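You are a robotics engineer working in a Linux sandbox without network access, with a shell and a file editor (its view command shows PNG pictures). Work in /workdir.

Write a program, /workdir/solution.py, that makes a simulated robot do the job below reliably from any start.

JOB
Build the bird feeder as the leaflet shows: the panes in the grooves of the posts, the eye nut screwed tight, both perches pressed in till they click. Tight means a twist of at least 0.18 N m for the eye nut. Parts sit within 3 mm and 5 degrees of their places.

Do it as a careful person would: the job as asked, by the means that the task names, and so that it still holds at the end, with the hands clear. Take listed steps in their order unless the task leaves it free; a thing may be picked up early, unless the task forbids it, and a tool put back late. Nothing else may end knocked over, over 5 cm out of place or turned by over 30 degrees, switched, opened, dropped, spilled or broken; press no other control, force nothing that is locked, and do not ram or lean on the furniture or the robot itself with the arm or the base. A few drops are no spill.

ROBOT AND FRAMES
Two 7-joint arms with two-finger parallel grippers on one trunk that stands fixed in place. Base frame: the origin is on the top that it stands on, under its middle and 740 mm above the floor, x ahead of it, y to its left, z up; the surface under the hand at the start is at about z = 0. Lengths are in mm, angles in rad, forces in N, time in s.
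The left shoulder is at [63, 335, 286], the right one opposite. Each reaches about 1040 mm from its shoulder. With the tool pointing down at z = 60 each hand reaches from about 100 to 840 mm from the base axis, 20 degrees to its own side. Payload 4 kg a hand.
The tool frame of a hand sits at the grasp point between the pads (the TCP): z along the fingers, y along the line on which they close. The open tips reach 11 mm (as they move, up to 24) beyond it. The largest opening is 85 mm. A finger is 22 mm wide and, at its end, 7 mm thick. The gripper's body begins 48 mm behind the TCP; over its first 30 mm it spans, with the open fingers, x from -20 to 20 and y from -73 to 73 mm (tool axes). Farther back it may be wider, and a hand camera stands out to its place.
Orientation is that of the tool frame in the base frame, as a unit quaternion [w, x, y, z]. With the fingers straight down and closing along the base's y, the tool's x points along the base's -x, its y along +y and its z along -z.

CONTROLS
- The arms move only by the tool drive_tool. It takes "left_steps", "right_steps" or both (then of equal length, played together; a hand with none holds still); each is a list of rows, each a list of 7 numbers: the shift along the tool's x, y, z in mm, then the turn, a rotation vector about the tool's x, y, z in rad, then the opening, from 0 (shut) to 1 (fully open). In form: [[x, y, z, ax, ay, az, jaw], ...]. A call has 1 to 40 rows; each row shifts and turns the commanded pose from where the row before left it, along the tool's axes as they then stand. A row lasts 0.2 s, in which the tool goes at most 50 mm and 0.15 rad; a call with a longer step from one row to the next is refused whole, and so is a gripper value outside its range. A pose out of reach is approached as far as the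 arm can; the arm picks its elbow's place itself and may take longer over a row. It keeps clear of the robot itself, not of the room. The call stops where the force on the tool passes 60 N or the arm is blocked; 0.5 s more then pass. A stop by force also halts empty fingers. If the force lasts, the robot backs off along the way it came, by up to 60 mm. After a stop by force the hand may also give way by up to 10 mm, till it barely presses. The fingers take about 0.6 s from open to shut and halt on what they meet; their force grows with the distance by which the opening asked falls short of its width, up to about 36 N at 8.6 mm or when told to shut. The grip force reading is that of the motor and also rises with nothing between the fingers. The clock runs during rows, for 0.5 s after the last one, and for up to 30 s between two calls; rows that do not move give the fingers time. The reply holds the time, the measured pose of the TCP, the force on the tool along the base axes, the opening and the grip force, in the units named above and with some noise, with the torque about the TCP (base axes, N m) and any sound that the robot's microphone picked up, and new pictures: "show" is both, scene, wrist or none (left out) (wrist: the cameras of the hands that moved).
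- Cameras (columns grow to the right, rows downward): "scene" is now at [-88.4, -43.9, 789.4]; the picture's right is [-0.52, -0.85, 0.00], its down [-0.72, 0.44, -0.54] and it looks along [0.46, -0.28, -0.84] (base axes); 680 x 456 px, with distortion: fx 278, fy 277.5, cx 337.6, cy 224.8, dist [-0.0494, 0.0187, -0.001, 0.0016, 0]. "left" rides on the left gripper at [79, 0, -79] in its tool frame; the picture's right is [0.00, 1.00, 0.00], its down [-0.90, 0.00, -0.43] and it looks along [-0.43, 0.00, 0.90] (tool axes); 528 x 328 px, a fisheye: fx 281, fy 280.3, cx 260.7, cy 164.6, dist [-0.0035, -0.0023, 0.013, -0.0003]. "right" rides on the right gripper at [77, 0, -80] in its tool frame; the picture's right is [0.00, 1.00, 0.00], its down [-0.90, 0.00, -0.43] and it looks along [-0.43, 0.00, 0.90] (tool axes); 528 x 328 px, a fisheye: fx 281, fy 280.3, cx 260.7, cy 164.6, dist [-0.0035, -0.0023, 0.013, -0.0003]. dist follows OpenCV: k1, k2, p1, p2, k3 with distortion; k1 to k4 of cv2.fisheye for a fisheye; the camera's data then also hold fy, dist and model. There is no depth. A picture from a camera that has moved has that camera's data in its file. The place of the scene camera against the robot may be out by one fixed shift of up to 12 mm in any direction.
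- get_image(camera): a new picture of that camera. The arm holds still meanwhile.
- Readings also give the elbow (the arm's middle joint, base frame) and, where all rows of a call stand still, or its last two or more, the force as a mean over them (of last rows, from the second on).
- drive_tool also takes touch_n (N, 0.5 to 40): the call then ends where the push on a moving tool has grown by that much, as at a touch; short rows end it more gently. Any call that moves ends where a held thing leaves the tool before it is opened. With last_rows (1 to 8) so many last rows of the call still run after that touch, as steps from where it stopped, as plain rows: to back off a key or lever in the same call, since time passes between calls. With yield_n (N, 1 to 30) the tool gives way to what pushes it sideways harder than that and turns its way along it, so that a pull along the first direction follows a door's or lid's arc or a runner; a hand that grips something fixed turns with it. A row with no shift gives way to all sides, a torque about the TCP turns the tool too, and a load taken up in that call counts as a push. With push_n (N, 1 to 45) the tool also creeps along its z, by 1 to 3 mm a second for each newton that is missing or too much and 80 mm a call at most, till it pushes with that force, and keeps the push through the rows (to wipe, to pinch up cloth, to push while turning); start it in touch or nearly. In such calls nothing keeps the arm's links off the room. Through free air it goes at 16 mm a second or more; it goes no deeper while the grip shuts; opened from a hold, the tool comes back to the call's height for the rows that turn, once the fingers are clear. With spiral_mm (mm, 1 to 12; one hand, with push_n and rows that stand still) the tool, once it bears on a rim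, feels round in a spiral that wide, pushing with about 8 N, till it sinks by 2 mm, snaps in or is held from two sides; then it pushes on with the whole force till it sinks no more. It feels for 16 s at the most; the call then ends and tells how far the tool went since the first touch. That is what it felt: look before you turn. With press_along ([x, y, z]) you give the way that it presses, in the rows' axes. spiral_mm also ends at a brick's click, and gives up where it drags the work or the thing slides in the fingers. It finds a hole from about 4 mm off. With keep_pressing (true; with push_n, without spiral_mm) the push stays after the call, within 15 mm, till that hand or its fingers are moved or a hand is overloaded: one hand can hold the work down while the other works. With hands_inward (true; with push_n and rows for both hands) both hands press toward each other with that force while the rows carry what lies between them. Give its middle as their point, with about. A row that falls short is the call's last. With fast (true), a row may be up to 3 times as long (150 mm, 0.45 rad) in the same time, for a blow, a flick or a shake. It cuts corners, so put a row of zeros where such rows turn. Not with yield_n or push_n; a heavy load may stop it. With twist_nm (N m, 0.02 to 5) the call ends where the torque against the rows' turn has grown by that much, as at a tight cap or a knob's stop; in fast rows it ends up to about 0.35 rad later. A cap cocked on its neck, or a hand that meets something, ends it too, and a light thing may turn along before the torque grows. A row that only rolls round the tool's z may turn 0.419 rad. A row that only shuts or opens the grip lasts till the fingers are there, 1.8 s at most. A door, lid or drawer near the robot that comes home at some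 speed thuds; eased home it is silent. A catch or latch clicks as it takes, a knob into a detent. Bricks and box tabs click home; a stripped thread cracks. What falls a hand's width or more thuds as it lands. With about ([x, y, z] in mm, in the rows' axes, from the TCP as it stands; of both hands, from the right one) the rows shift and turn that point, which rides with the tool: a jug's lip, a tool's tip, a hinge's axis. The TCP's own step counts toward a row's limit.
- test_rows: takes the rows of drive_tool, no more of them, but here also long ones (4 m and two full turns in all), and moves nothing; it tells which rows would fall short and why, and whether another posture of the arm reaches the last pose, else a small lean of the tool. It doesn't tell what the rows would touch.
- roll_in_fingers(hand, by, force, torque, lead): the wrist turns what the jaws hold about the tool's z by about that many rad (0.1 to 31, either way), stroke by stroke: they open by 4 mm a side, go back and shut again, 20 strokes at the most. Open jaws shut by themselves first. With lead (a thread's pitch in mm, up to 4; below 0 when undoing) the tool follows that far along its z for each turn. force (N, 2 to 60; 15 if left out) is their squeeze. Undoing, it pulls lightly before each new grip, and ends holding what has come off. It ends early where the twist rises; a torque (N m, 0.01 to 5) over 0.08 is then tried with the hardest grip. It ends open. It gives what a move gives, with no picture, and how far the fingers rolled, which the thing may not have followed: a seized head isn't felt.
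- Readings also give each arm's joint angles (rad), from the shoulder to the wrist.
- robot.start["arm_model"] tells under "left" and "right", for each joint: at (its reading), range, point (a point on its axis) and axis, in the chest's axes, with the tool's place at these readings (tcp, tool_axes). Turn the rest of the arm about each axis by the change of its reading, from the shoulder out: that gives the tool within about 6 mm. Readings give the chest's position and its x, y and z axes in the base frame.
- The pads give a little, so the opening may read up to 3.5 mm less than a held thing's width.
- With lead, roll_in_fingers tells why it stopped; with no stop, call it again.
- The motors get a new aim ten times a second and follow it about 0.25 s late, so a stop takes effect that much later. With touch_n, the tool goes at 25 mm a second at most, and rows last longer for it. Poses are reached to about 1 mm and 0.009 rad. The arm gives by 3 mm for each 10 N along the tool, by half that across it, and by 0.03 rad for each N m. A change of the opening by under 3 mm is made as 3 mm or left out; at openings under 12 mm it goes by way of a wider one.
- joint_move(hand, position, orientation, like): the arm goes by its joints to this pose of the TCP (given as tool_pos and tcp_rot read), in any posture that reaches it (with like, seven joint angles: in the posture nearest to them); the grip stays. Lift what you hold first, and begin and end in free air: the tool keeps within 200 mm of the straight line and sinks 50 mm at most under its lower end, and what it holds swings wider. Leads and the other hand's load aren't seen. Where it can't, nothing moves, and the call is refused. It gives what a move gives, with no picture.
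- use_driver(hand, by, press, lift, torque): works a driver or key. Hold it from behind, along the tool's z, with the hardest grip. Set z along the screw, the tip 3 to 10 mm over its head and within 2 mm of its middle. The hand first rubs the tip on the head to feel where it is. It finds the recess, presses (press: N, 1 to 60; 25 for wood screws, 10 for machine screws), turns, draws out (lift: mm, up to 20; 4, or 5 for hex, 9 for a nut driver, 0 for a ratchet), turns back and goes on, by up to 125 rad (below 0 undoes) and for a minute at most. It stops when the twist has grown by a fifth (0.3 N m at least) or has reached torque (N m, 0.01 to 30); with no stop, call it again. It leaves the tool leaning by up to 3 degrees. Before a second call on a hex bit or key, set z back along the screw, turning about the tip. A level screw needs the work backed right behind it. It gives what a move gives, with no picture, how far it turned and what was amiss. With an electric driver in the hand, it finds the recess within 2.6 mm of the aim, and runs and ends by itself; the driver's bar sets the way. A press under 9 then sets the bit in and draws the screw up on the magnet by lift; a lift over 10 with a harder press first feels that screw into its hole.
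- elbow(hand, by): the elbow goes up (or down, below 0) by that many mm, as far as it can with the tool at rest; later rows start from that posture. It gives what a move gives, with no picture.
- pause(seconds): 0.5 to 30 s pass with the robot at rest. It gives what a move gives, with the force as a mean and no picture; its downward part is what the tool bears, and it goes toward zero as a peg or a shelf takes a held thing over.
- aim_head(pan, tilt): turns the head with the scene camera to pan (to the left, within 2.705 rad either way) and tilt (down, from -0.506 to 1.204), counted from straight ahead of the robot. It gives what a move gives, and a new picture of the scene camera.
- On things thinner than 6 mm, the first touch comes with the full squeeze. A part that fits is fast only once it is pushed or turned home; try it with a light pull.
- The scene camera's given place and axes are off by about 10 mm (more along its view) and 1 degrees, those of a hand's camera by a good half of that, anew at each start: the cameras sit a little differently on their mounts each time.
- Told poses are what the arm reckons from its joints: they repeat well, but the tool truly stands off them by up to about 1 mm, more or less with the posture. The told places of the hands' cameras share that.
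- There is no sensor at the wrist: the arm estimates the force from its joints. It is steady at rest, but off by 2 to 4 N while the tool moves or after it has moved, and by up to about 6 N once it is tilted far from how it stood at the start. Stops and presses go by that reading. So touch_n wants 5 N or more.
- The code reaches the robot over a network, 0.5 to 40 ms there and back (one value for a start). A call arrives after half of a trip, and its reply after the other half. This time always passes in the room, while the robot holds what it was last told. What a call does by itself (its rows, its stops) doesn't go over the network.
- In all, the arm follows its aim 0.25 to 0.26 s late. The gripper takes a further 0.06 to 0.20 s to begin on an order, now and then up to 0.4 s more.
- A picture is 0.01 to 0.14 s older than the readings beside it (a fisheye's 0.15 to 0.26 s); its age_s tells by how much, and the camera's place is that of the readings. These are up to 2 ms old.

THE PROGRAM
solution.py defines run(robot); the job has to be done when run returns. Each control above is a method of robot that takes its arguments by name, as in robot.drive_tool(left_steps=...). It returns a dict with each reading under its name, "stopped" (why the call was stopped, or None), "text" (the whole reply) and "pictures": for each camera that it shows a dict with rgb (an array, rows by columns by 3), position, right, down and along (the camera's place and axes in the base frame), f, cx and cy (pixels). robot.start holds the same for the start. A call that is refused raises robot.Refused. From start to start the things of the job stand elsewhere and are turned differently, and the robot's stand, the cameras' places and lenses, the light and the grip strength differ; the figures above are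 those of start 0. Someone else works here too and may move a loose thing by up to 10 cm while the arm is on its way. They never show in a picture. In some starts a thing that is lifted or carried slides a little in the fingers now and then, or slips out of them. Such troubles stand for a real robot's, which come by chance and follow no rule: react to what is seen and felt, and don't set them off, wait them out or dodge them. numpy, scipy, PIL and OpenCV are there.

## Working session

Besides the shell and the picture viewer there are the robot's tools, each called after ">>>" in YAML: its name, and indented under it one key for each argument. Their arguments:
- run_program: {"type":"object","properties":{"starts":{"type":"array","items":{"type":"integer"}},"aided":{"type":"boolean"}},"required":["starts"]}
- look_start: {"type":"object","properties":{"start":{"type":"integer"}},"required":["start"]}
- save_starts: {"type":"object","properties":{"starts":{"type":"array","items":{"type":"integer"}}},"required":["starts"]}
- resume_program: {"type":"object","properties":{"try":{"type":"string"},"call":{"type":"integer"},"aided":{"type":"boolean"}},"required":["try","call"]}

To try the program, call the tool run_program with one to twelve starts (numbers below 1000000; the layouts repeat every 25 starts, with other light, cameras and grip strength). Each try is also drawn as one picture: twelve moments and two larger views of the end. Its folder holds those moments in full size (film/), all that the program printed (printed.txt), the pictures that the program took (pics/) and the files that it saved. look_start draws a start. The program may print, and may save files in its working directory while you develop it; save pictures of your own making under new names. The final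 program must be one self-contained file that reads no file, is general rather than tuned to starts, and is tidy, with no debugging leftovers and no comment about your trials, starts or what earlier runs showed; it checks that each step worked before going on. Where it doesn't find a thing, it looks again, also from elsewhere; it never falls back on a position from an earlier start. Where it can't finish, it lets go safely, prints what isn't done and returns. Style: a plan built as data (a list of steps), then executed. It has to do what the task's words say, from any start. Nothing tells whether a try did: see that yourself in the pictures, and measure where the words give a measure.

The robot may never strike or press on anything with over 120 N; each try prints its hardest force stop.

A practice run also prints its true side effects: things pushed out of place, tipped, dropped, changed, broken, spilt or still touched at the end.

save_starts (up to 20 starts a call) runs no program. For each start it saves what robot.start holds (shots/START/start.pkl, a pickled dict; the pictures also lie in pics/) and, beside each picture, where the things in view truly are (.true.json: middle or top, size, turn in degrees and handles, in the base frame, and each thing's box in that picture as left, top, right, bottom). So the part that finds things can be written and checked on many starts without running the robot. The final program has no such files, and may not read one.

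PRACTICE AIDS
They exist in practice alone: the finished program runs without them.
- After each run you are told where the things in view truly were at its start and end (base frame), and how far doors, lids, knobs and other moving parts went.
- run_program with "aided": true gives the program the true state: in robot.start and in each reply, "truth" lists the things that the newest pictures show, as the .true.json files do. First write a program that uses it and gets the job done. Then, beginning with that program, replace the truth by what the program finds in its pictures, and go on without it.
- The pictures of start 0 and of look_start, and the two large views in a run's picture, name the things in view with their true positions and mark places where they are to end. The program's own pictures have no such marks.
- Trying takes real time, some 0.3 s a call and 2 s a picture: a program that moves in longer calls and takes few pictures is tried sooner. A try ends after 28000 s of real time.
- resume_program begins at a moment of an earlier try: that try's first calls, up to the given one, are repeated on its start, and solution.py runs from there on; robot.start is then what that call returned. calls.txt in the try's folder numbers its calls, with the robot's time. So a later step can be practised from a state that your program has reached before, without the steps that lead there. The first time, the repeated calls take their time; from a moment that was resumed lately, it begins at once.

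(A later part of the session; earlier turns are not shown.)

View /workdir/v/a.png

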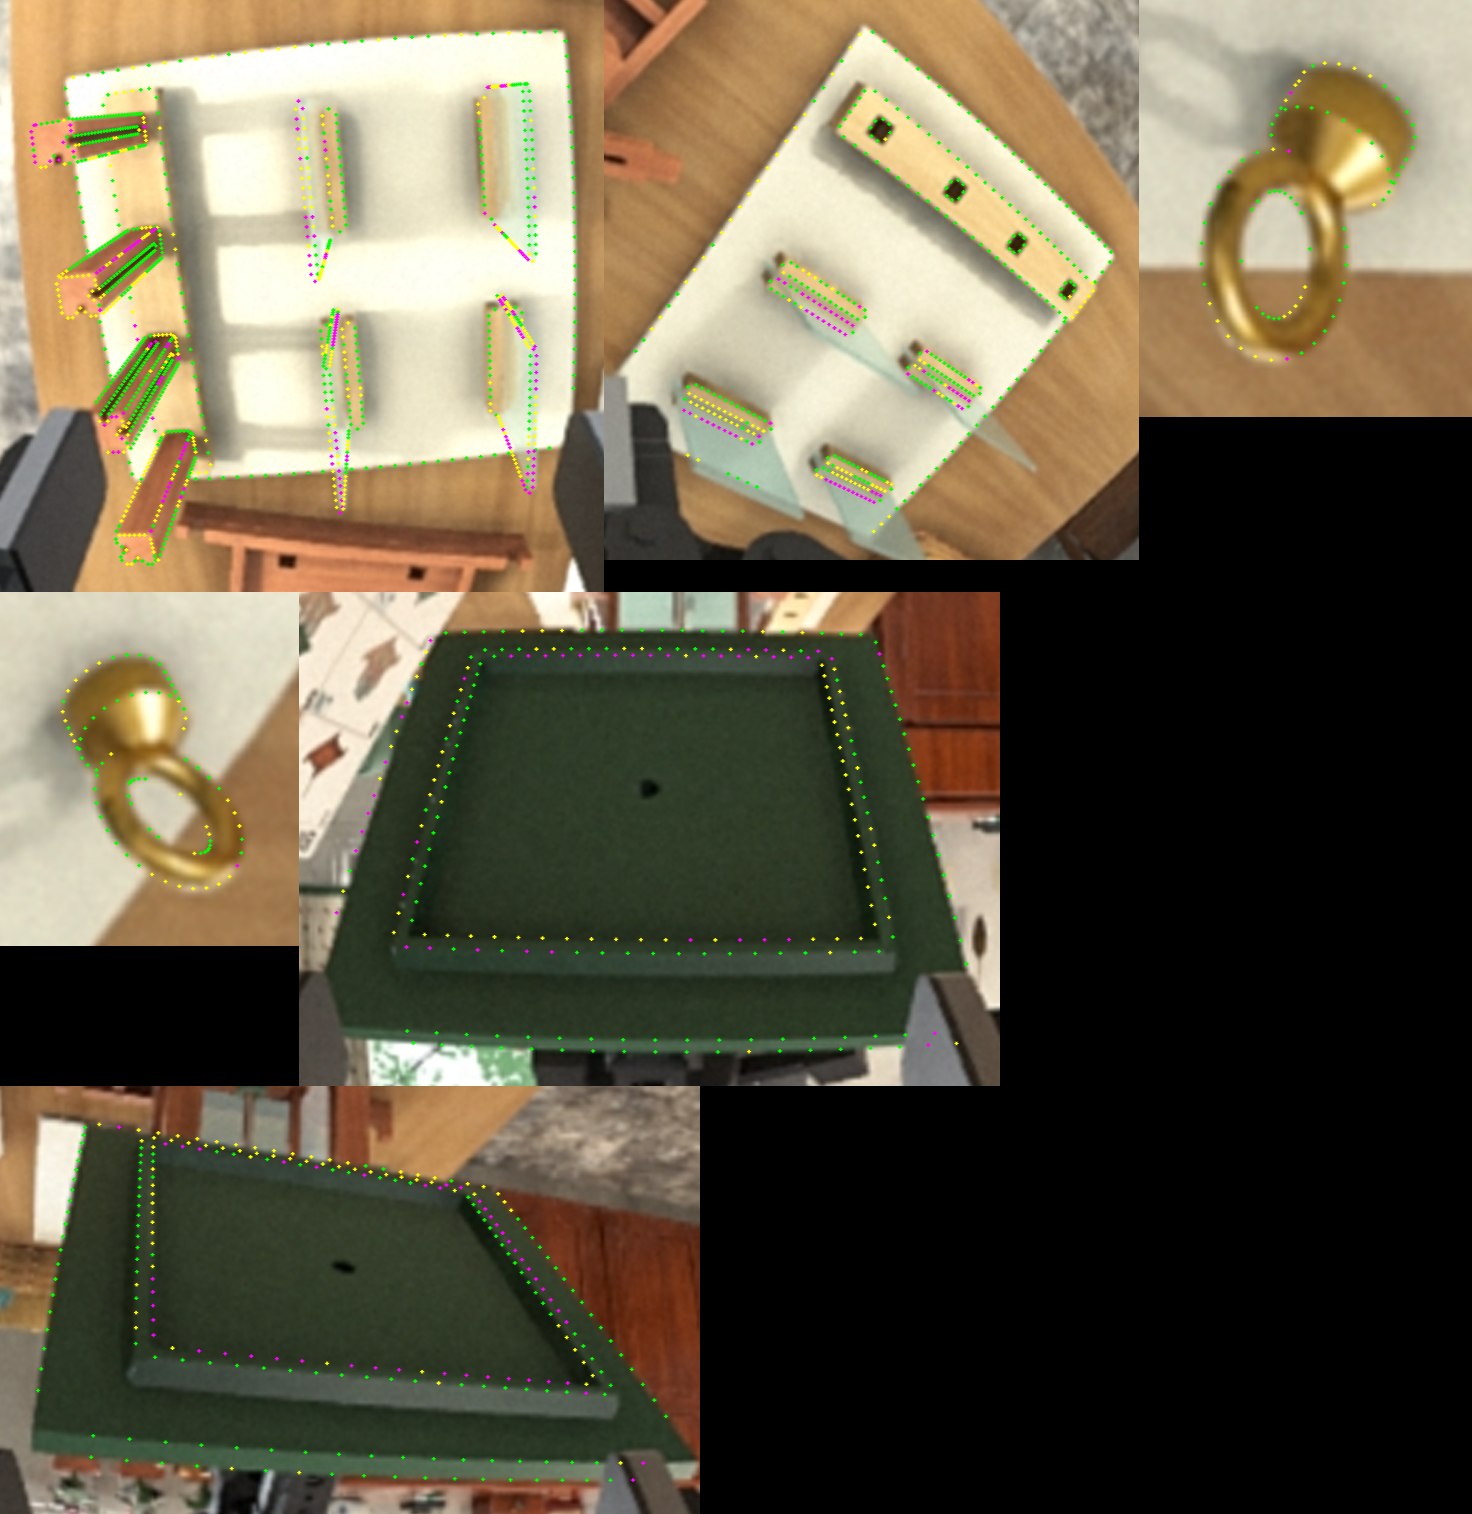

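```bash
cd /workdir && ls && ls src runs && wc -l src/*.py
```

```text
ba0.py
ba1.py
build.py
cal0.pkl
delta0_L.npy
delta0_R.npy
dev.py
devtail.py
dims.py
e1.py
e2.py
e3.py
geo.py
lay.py
lib0.py
mont.py
pics
runs
shots
solution.py
src
start0
t1.py
t2.py
t3.py
t4.py
t5.py
v
vv.py
x1.py
runs:
002_start1
004_start0
005_start0
006_start0
007_start0
008_start0
009_start0
010_start1
010_start2
010_start3
011_start2

src:
10_geometry.py
20_parts.py
25_kinds.py
30_vision.py
40_arm.py
50_bench.py
70_steps.py
  199 src/10_geometry.py
  187 src/20_parts.py
   43 src/25_kinds.py
  205 src/30_vision.py
  107 src/40_arm.py
   94 src/50_bench.py
  141 src/70_steps.py
  976 total
```

```bash
cd /workdir && cat src/00*.py src/10_geometry.py src/20_parts.py src/25_kinds.py
```

```text
"""Builds the bird feeder of the leaflet with the right arm, guided by its hand camera.

Lengths are in mm. A pose is a 4 x 4 matrix; angles given to helpers are in degrees.
"""
import itertools
from dataclasses import dataclass

import cv2
import numpy as np
from scipy.optimize import least_squares
from scipy.spatial import ConvexHull, cKDTree
from scipy.spatial.transform import Rotation


# ---------------------------------------------------------------- poses

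def shift(x=0.0, y=0.0, z=0.0):
    pose = np.eye(4)
    pose[:3, 3] = x, y, z
    return pose


def turn(axis, degrees):
    pose = np.eye(4)
    pose[:3, :3] = Rotation.from_euler(axis, degrees, degrees=True).as_matrix()
    return pose


def twist(step):
    """The pose of a shift (mm) and a rotation vector (rad)."""
    pose = shift(*step[:3])
    pose[:3, :3] = cv2.Rodrigues(np.array(step[3:6], float))[0]
    return pose


def untwist(pose):
    return np.r_[pose[:3, 3], Rotation.from_matrix(pose[:3, :3]).as_rotvec()]


def inv(pose):
    out = np.eye(4)
    out[:3, :3] = pose[:3, :3].T
    out[:3, 3] = -pose[:3, 3] @ pose[:3, :3]
    return out


def apply(pose, points):
    return np.asarray(points, float) @ pose[:3, :3].T + pose[:3, 3]


def unit(vectors):
    return vectors / (np.linalg.norm(vectors, axis=-1, keepdims=True) + 1e-12)


def wrap(degrees, period=360.0):
    return (degrees + period / 2) % period - period / 2


def heading(vector):
    return np.degrees(np.arctan2(vector[1], vector[0]))


def angle_between(a, b):
    return np.degrees(np.arccos(np.clip(unit(a) @ unit(b), -1, 1)))


def blend(a, b, share):
    """The pose part of the way from a to b: straight in place, even in turn."""
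    pose = a @ twist(np.r_[0, 0, 0, share * untwist(inv(a) @ b)[3:]])
    pose[:3, 3] = a[:3, 3] + share * (b[:3, 3] - a[:3, 3])
    return pose


def raised(pose, by):
    return shift(z=by) @ pose


DOWN = turn("y", 180)
UP = np.array([0.0, 0.0, 1.0])
SIDES = (-1, 1)


# ---------------------------------------------------------------- shapes

def block(x, y, z):
    return np.array(list(itertools.product(x, y, z)), float)


def square(half, z):
    return np.array([(half, half, z), (-half, half, z), (-half, -half, z), (half, -half, z)], float)


def circle(radius, z, count=16):
    a = np.arange(count) * 2 * np.pi / count
    return np.c_[radius * np.cos(a), radius * np.sin(a), np.full(count, float(z))]


class Shape:
    """Convex solids, which hide and collide, and marks: points on lines that show in a picture.

    A mark with a radius lies on the middle line of a round bar and stands for one side of its outline.
    """

    def __init__(self, spacing=3.0):
        self.spacing = spacing
        self.solids, self.balls = [], []
        self.skin, self.low, self.high = np.zeros((0, 3)), np.zeros(3), np.zeros(3)
        self.marks = np.zeros((0, 9))

    def solid(self, *corners, skin=7.0):
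        corners = np.vstack(corners)
        hull = ConvexHull(corners)
        _, first = np.unique(hull.equations.round(4), axis=0, return_index=True)
        self.solids.append(hull.equations[first])
        middle = (corners.min(0) + corners.max(0)) / 2
        self.balls.append((middle, np.linalg.norm(corners - middle, axis=1).max()))
        points = []
        for a, b, c in corners[hull.simplices]:
            n = int(max(map(np.linalg.norm, (a - b, b - c, c - a))) / skin) + 1
            i, j = np.triu_indices(n + 1)
            points.append(a + np.outer(i, b - a) / n + np.outer(j - i, c - a) / n)
        points = np.vstack([corners] + points)
        _, first = np.unique(np.round(points / (0.8 * skin)), axis=0, return_index=True)
        self.skin = np.vstack([self.skin, corners, points[first]])
        self.low, self.high = self.skin.min(0), self.skin.max(0)
        return self

    def _mark(self, points, tangents, radii, taper=0.0):
        for side in SIDES if np.any(radii) else (0,):
            label = self.marks[-1, 8] + 1 if len(self.marks) else 0
            ones = np.ones((len(points), 1))
            rows = np.c_[points, ones * tangents, side * radii * ones[:, 0], ones * (taper, label)]
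            self.marks = np.vstack([self.marks, rows])
        return self

    def line(self, a, b, radius=0.0, taper=0.0):
        a, b = np.array(a, float), np.array(b, float)
        length = np.linalg.norm(b - a)
        n = int(np.clip(length / self.spacing + 0.3, 1, 12 + length / (3 * self.spacing)))
        margin = min(0.5, 1.2 / length)
        shares = margin + (1 - 2 * margin) * (np.arange(n) + 0.5) / n
        return self._mark(a + np.outer(shares, b - a), unit(b - a), radius - taper * length * shares, taper)

    def loop(self, corners):
        for a, b in zip(corners, np.roll(corners, -1, axis=0)):
            self.line(a, b)
        return self

    def ring(self, radius, pose, thickness=0.0, count=24):
        points = circle(radius, 0, count)
        return self._mark(apply(pose, points), unit(np.cross(UP, points)) @ pose[:3, :3].T, thickness)

    def prism(self, low, high):
        """A solid between two outlines, with all its edges marked."""
        self.solid(low, high).loop(low).loop(high)
        for a, b in zip(low, high):
            self.line(a, b)
        return self

    def box(self, x, y, z):
        corners = block(x, y, z)
        return self.prism(corners[[0, 2, 6, 4]], corners[[1, 3, 7, 5]])

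    def distance(self, points, within=40.0):
        """How far the nearest of the points is from the solids; it never tells too much."""
        best = within
        for planes, (middle, radius) in zip(self.solids, self.balls):
            near = points[np.sum((points - middle) ** 2, axis=1) < (radius + max(best, 0)) ** 2]
            if len(near):
                best = min(best, (near @ planes[:, :3].T + planes[:, 3]).max(1).min())
        return best

    def gap(self, other, pose, within=40.0):
        """The room between this shape and another one that stands at a pose in its frame."""
        for a, b, where in ((self, other, pose), (other, self, inv(pose))):
            points = apply(where, b.skin)
            points = points[np.all((points > a.low - within) & (points < a.high + within), axis=1)]
            if not len(points):
                break
            within = a.distance(points, within) if within > 0 else within
        return within

    def hides(self, eye, points, grow):
        """Which points are hidden from the eye by the solids, grown by so much."""
        hidden = np.zeros(len(points), bool)
        rays = points - eye
        ways = unit(rays)
        for planes, (middle, radius) in zip(self.solids, self.balls):
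            along = ways @ (middle - eye)
            near = np.flatnonzero(np.sum((middle - eye) ** 2) - along ** 2 < (radius + 2 * abs(grow)) ** 2)
            if not len(near):
                continue
            rate = rays[near] @ planes[:, :3].T
            rate[np.abs(rate) < 1e-9] = 1e-9
            cut = (grow - planes[:, :3] @ eye - planes[:, 3]) / rate
            enter = np.where(rate < 0, cut, 0).max(1).clip(0)
            leave = np.where(rate > 0, cut, 1).min(1).clip(None, 1)
            hidden[near] |= enter < leave
        return hidden


# ---------------------------------------------------------------- the kit

DECK, RAIL_TOP, WALL_TOP, ROD_TOP, ROD_RADIUS = 18.0, 33.0, 30.0, 201.0, 3.0
SOCKET_AT, SOCKET_HALF = 46.0, 6.0
NOTCH_AT, NOTCH_HALF, NOTCH_FLOOR, RAIL_AT = 108.0, 5.3, 22.0, 70.0
POST_LENGTH, POST_HALF, TENON, TENON_HALF = 131.0, 8.95, 16.0, 5.7
GROOVE_HALF, GROOVE_DEPTH, SILL = 2.0, 4.0, 12.0
PANE_HALF, PANE_HEIGHT, PANE_THICK, BEVEL = 40.5, 100.0, 3.0, 2.0
CONE_RADIUS, CONE_RIM, CONE_SKIRT, CONE_HEIGHT, NECK_RADIUS, BORE = 29.9, 3.0, 22.0, 40.0, 8.8, 4.2
ROOF_HALF, ROOF_RIM, ROOF_EAVE, RIM_OUT, RIM_IN = 82.0, 6.0, 12.0, 62.0, 56.0
KNOB_FOOT, KNOB_HALF, ROOF_HEIGHT = 46.0, 17.0, 68.0
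NUT_RADIUS, NUT_BASE, NUT_NECK, EYE_AT, EYE_RADIUS, EYE_WIRE = 10.0, 8.0, 14.0, 25.0, 11.0, 2.5
PERCH_HALF, PERCH_RADIUS = 82.0, 5.0
BOARD_X, BOARD_Y, BOARD_TOP = 150.0, 135.0, 8.0
RACK_AT, RACK_HALF, RACK_LONG, RACK_TOP, RACK_PITCH = 103.0, 16.0, 120.0, 26.0, 65.0
SLOTS_NEAR, SLOTS_FAR, SLOTS_APART, SLOT_HALF, BAR_HALF, BAR_OUT, BAR_TOP = -100.0, 0.0, 62.0, 1.9, 35.0, 10.0, 22.0
RESTS_NEAR, RESTS_FAR, RESTS_LEFT, RESTS_RIGHT, REST_TOP = 71.0, 121.0, 107.0, -17.0, 21.0


def floor_shape():
    """The rod stands on the origin; the rails run along x."""
    shape = Shape(4.0)
    inner, outer = NOTCH_AT - NOTCH_HALF, NOTCH_AT + NOTCH_HALF
    shape.solid(block((-75, 75), (-65, 65), (0, DECK)), skin=12)
    shape.solid(circle(ROD_RADIUS, DECK, 8), circle(ROD_RADIUS, ROD_TOP, 8), skin=4)
    shape.line((0, 0, ROD_TOP - 20), (0, 0, ROD_TOP - 2), ROD_RADIUS)
    for side in SIDES:
        y = (side * (RAIL_AT - 5), side * (RAIL_AT + 5))
        shape.solid(block((-122, 122), y, (0, NOTCH_FLOOR)))
        shape.solid(block((side * 75, side * 83), (-65, 65), (0, WALL_TOP)))
        for x in ((-122, -outer), (-inner, inner), (outer, 122)):
            shape.solid(block(x, y, (NOTCH_FLOOR - 1, RAIL_TOP)))
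            shape.loop(block(x, y, (RAIL_TOP,))[[0, 1, 3, 2]])
        for x in (75, 83):
            shape.line((side * x, -62, WALL_TOP), (side * x, 62, WALL_TOP))
        for other in SIDES:
            shape.loop(square(SOCKET_HALF, DECK) + (side * SOCKET_AT, other * SOCKET_AT, 0))
    return shape


def post_shape():
    """The foot of the tenon is the origin; the grooves face +x and +y."""
    shape = Shape(3.0)
    h, g, deep, sill = POST_HALF, GROOVE_HALF, POST_HALF - GROOVE_DEPTH, TENON + SILL
    shape.solid(square(h, TENON), square(h, POST_LENGTH)).solid(square(4, 0), square(TENON_HALF, 3), square(TENON_HALF, TENON + 1))
    outline = [(-h, -h), (h, -h), (h, -g), (deep, -g), (deep, g), (h, g),
               (h, h), (g, h), (g, deep), (-g, deep), (-g, h), (-h, h)]
    shape.loop(np.array([(x, y, POST_LENGTH) for x, y in outline])).loop(square(h, TENON)).loop(square(TENON_HALF, 3))
    for x, y in outline:
        if h in (abs(x), abs(y)):
            shape.line((x, y, TENON if abs(x) == abs(y) else sill), (x, y, POST_LENGTH))
    return shape.line((h, -g, sill), (h, g, sill)).line((-g, h, sill), (g, h, sill))


def pane_shape():
    """The middle of the bevelled lower edge is the origin; y is across the glass."""
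    shape = Shape(4.0)
    w, t = PANE_HALF, PANE_THICK / 2
    foot = block((BEVEL - w, w - BEVEL), (-0.5, 0.5), (0,))
    shape.solid(foot, block((-w, w), (-t, t), (BEVEL, PANE_HEIGHT))).loop(foot[[0, 1, 3, 2]])
    shape.loop(block((-w, w), (-t, t), (PANE_HEIGHT,))[[0, 1, 3, 2]])
    for x, y in itertools.product(SIDES, SIDES):
        shape.line((x * w, y * t, BEVEL), (x * w, y * t, PANE_HEIGHT))
    return shape


def cone_shape():
    shape = Shape(2.5)
    shape.solid(circle(CONE_RADIUS, 0), circle(CONE_RADIUS, CONE_RIM), circle(NECK_RADIUS, CONE_SKIRT))
    shape.solid(circle(NECK_RADIUS, CONE_SKIRT - 1), circle(NECK_RADIUS, CONE_HEIGHT))
    shape.ring(CONE_RADIUS, shift(), count=48).ring(CONE_RADIUS, shift(z=CONE_RIM), count=48)
    shape.ring(NECK_RADIUS, shift(z=CONE_SKIRT)).ring(NECK_RADIUS - 0.5, shift(z=CONE_HEIGHT))
    shape.line((0, 0, CONE_RIM), (0, 0, CONE_SKIRT), CONE_RADIUS, (CONE_RADIUS - NECK_RADIUS) / (CONE_SKIRT - CONE_RIM))
    return shape.line((0, 0, CONE_SKIRT), (0, 0, CONE_HEIGHT), NECK_RADIUS).ring(BORE, shift(z=CONE_HEIGHT), count=16)


def roof_shape():
    """A rim under the eaves goes round the posts."""
    shape = Shape(5.0)
    under, eave, foot = square(ROOF_HALF, ROOF_RIM), square(ROOF_HALF, ROOF_EAVE), square(KNOB_HALF, KNOB_FOOT)
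    shape.solid(under, eave, foot).solid(square(RIM_OUT, 0), square(RIM_OUT, ROOF_RIM + 1), skin=12)
    shape.loop(under).loop(eave).loop(square(RIM_OUT, 0)).loop(square(RIM_IN, 0))
    shape.prism(foot, square(KNOB_HALF, ROOF_HEIGHT - 2)).ring(3.4, shift(z=ROOF_HEIGHT), count=12)
    for a, b in zip(eave, foot):
        shape.line(a, b)
    return shape


def nut_shape():
    """The eye stands in the plane of x and z."""
    shape = Shape(2.0)
    shape.solid(circle(NUT_RADIUS, 0), circle(NUT_RADIUS, NUT_BASE), circle(6, NUT_NECK))
    eye = shift(z=EYE_AT) @ turn("x", 90)
    middles = apply(eye, circle(EYE_RADIUS, 0, 8))
    for a, b in zip(middles, np.roll(middles, 1, axis=0)):
        bead = block((-1, 1), (-2.2, 2.2), (-1, 1))
        shape.solid(a + bead, b + bead)
    shape.ring(EYE_RADIUS, eye, EYE_WIRE, 32).ring(NUT_RADIUS, shift()).ring(NUT_RADIUS, shift(z=NUT_BASE))
    return shape.line((0, 0, 0), (0, 0, NUT_BASE), NUT_RADIUS)


def board_shape():
    corners = block((-BOARD_X, BOARD_X), (-BOARD_Y, BOARD_Y), (0, BOARD_TOP))
    return Shape(5.0).solid(corners, skin=18).loop(corners[[1, 3, 7, 5]])


def stand_on(shape, x, y, top):
    """Adds a block to a board, with the edges of its top marked."""
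    corners = block(x, y, (BOARD_TOP - 1, top))
    return shape.solid(corners).loop(corners[[1, 3, 7, 5]])


def rack_holes():
    return [(RACK_AT, RACK_PITCH * k) for k in (-1.5, -0.5, 0.5, 1.5)]


def pane_slots():
    return list(itertools.product((SLOTS_NEAR, SLOTS_FAR), (-SLOTS_APART, SLOTS_APART)))


def rack_shape():
    """The board with the rack of posts and the slots for the panes."""
    shape = stand_on(board_shape(), (RACK_AT - RACK_HALF, RACK_AT + RACK_HALF), (-RACK_LONG, RACK_LONG), RACK_TOP)
    for x, y in rack_holes():
        shape.loop(square(SOCKET_HALF, RACK_TOP) + (x, y, 0))
    for (x, y), side in itertools.product(pane_slots(), SIDES):
        stand_on(shape, (x + side * SLOT_HALF, x + side * BAR_OUT), (y - BAR_HALF, y + BAR_HALF), BAR_TOP)
    return shape


def tray_shape():
    """The board with the rests for the perches."""
    shape = board_shape()
    for x, y in itertools.product((RESTS_NEAR, RESTS_FAR), (RESTS_LEFT, RESTS_RIGHT)):
        shape.solid(block((x - 10, x + 10), (y - 4, y + 4), (BOARD_TOP - 1, REST_TOP)))
    return shape


def perch_shape():
    """It lies along x, about the origin."""
    shape = Shape(3.0)
    ends = [shift(x=side * PERCH_HALF) @ turn("y", 90) for side in SIDES]
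    shape.solid(*(apply(end, circle(PERCH_RADIUS, 0, 12)) for end in ends), skin=5)
    for end in ends:
        shape.ring(PERCH_RADIUS, end, count=14)
    return shape.line((-PERCH_HALF, 0, 0), (PERCH_HALF, 0, 0), PERCH_RADIUS)


def fingertip(gap):
    """How far the tips reach beyond the grasp point at this opening."""
    return np.sqrt(57.2 ** 2 - (gap / 2 - 4.9) ** 2) - 32.4


def hand_shape(gap):
    """The gripper with its camera and the wrist, in the tool frame."""
    shape = Shape()
    half, tip = gap / 2, fingertip(gap)
    knuckle = (62 + 0.3 * gap - 0.0027 * gap ** 2, -64 - 0.27 * gap)
    for s in SIDES:
        shape.solid(block((-11, 11), (s * half, s * (half + 7)), (tip - 38, tip)), skin=4)
        shape.solid(block((-8, 8), (s * (half + 6), s * (half + 13.5)), (tip - 42, tip - 7)), skin=4)
        heel = [(half + 1, tip - 39), (half + 27, tip - 42), (half + 32, tip - 47)]
        shape.solid([(x, s * y, z) for x in (-14, 14) for y, z in
                     heel + [knuckle, (knuckle[0] - 4, knuckle[1] - 7), (34, -93), (8, -76)]])
        shape.solid([(x, s * y, z) for x in (-20, 20) for y, z in
                     [(half + 1, tip - 41), (half + 15, tip - 43), (20, -80), (7, -76)]])
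    shape.solid(block((-20, 20), (-25, 25), (-48,)), block((-20, 20), (-42, 42), (-80, -102)))
    shape.solid(circle(39, -100, 12), circle(47, -190, 12), circle(47, -340, 12), skin=11)
    shape.solid([(x, y, z) for y in (-16, 16) for x, z in ((68, -94), (90, -83), (99, -104), (77, -115))])
    shape.solid([(x, y, z) for y in (-7, 7) for x, z in ((36, -118), (36, -126), (72, -103), (74, -110))])
    shape.solid(block((35, 74), (-47, 47), (-140, -167)), skin=10)
    return shape.solid(block((-62, -36), (-20, 20), (-83, -118)), skin=10)


FLOOR, POST, PANE = floor_shape(), post_shape(), pane_shape()
CONE, ROOF, NUT, PERCH = cone_shape(), roof_shape(), nut_shape(), perch_shape()
RACK, TRAY = rack_shape(), tray_shape()
HANDS = {}


def hand(gap):
    gap = int(np.clip(round(gap / 2) * 2, 0, 86))
    if gap not in HANDS:
        HANDS[gap] = hand_shape(gap)
    return HANDS[gap]


def spins(count, axis="z"):
    return [turn(axis, 360 * k / count) for k in range(count)]


def hold(place, yaw=0.0, lean=0.0, reach=0.0):
    """A grip: the tool's pose on a part. It leans towards its camera, and the place lies so far beyond the TCP."""
    return shift(*place) @ turn("z", yaw) @ turn("y", -lean) @ DOWN @ shift(z=-reach)


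@dataclass(eq=False)
class Kind:
    name: str
    shape: Shape
    width: float = 0.0      # between the pads
    opening: float = 0.0    # of the fingers on their way in and out
    turns: list = None      # turns that leave the part as it was
    grips: list = None      # the best first
    seats: list = None      # poses in the floor's frame
    entry: float = 0.0      # how far above its seat the part begins to engage


ROOF_AT, NUT_AT = 125.0, 193.0
FLOORS = Kind("floor", FLOOR)
CONES = Kind("seed cone", CONE, 2 * NECK_RADIUS, 34, spins(24), [hold((0, 0, 39.5), lean=45, reach=12)],
             [shift(z=DECK)], ROD_TOP - DECK)
POSTS = Kind("post", POST, 2 * POST_HALF, 34, spins(1), [hold((0, 0, 123), yaw) for yaw in (180, 270, 0, 90)],
             [spin @ shift(-SOCKET_AT, -SOCKET_AT, DECK - TENON) for spin in spins(4)], TENON)
PANES = Kind("pane", PANE, PANE_THICK, 16, spins(2), [hold((x, 0, 110)) for x in (-22, 22)],
             [spin @ shift(0, -SOCKET_AT, DECK + SILL) for spin in spins(4)], POST_LENGTH - TENON - SILL)
ROOFS = Kind("roof", ROOF, 2 * KNOB_HALF, 52, spins(4), [hold((0, 0, 72))], [shift(z=ROOF_AT)], ROD_TOP - ROOF_AT)
NUTS = Kind("eye nut", NUT, 2 * EYE_WIRE, 38, spins(2), [hold((0, 0, 40))], [shift(z=NUT_AT)], ROD_TOP - NUT_AT)
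PERCHES = Kind("perch", PERCH, 2 * PERCH_RADIUS, 22, [a @ b for a in spins(2) for b in spins(36, "x")],
               [hold((x, 0, 0), lean=lean, reach=16) for lean in (0, 15, -15, 30, -30, 45, -45)
                for x in (0, 20, -20, 40, -40)],
               [spin @ shift(NOTCH_AT, 0, NOTCH_FLOOR + PERCH_RADIUS) @ turn("z", 90) for spin in spins(2)], 12.0)

PLATE = Shape().solid(block((-70, 70), (-70, 70), (0, BOARD_TOP)), skin=20)
RACK0 = Shape().solid(square(16, BOARD_TOP), square(16, 26))
HOLDER = Shape().solid(block((-35, 35), (1.9, 10), (BOARD_TOP, 22))).solid(block((-35, 35), (-10, -1.9), (BOARD_TOP, 22)))
RESTS = Shape().solid(block((58, 66), (-10, 10), (BOARD_TOP, 21))).solid(block((-66, -58), (-10, 10), (BOARD_TOP, 21)))
LEAFLET = Shape().solid(block((120, 190), (-540, 20), (0, 280)), block((370,), (-540, 20), (0,)), skin=25)cat: 'src/00*.py': No such file or directory
```

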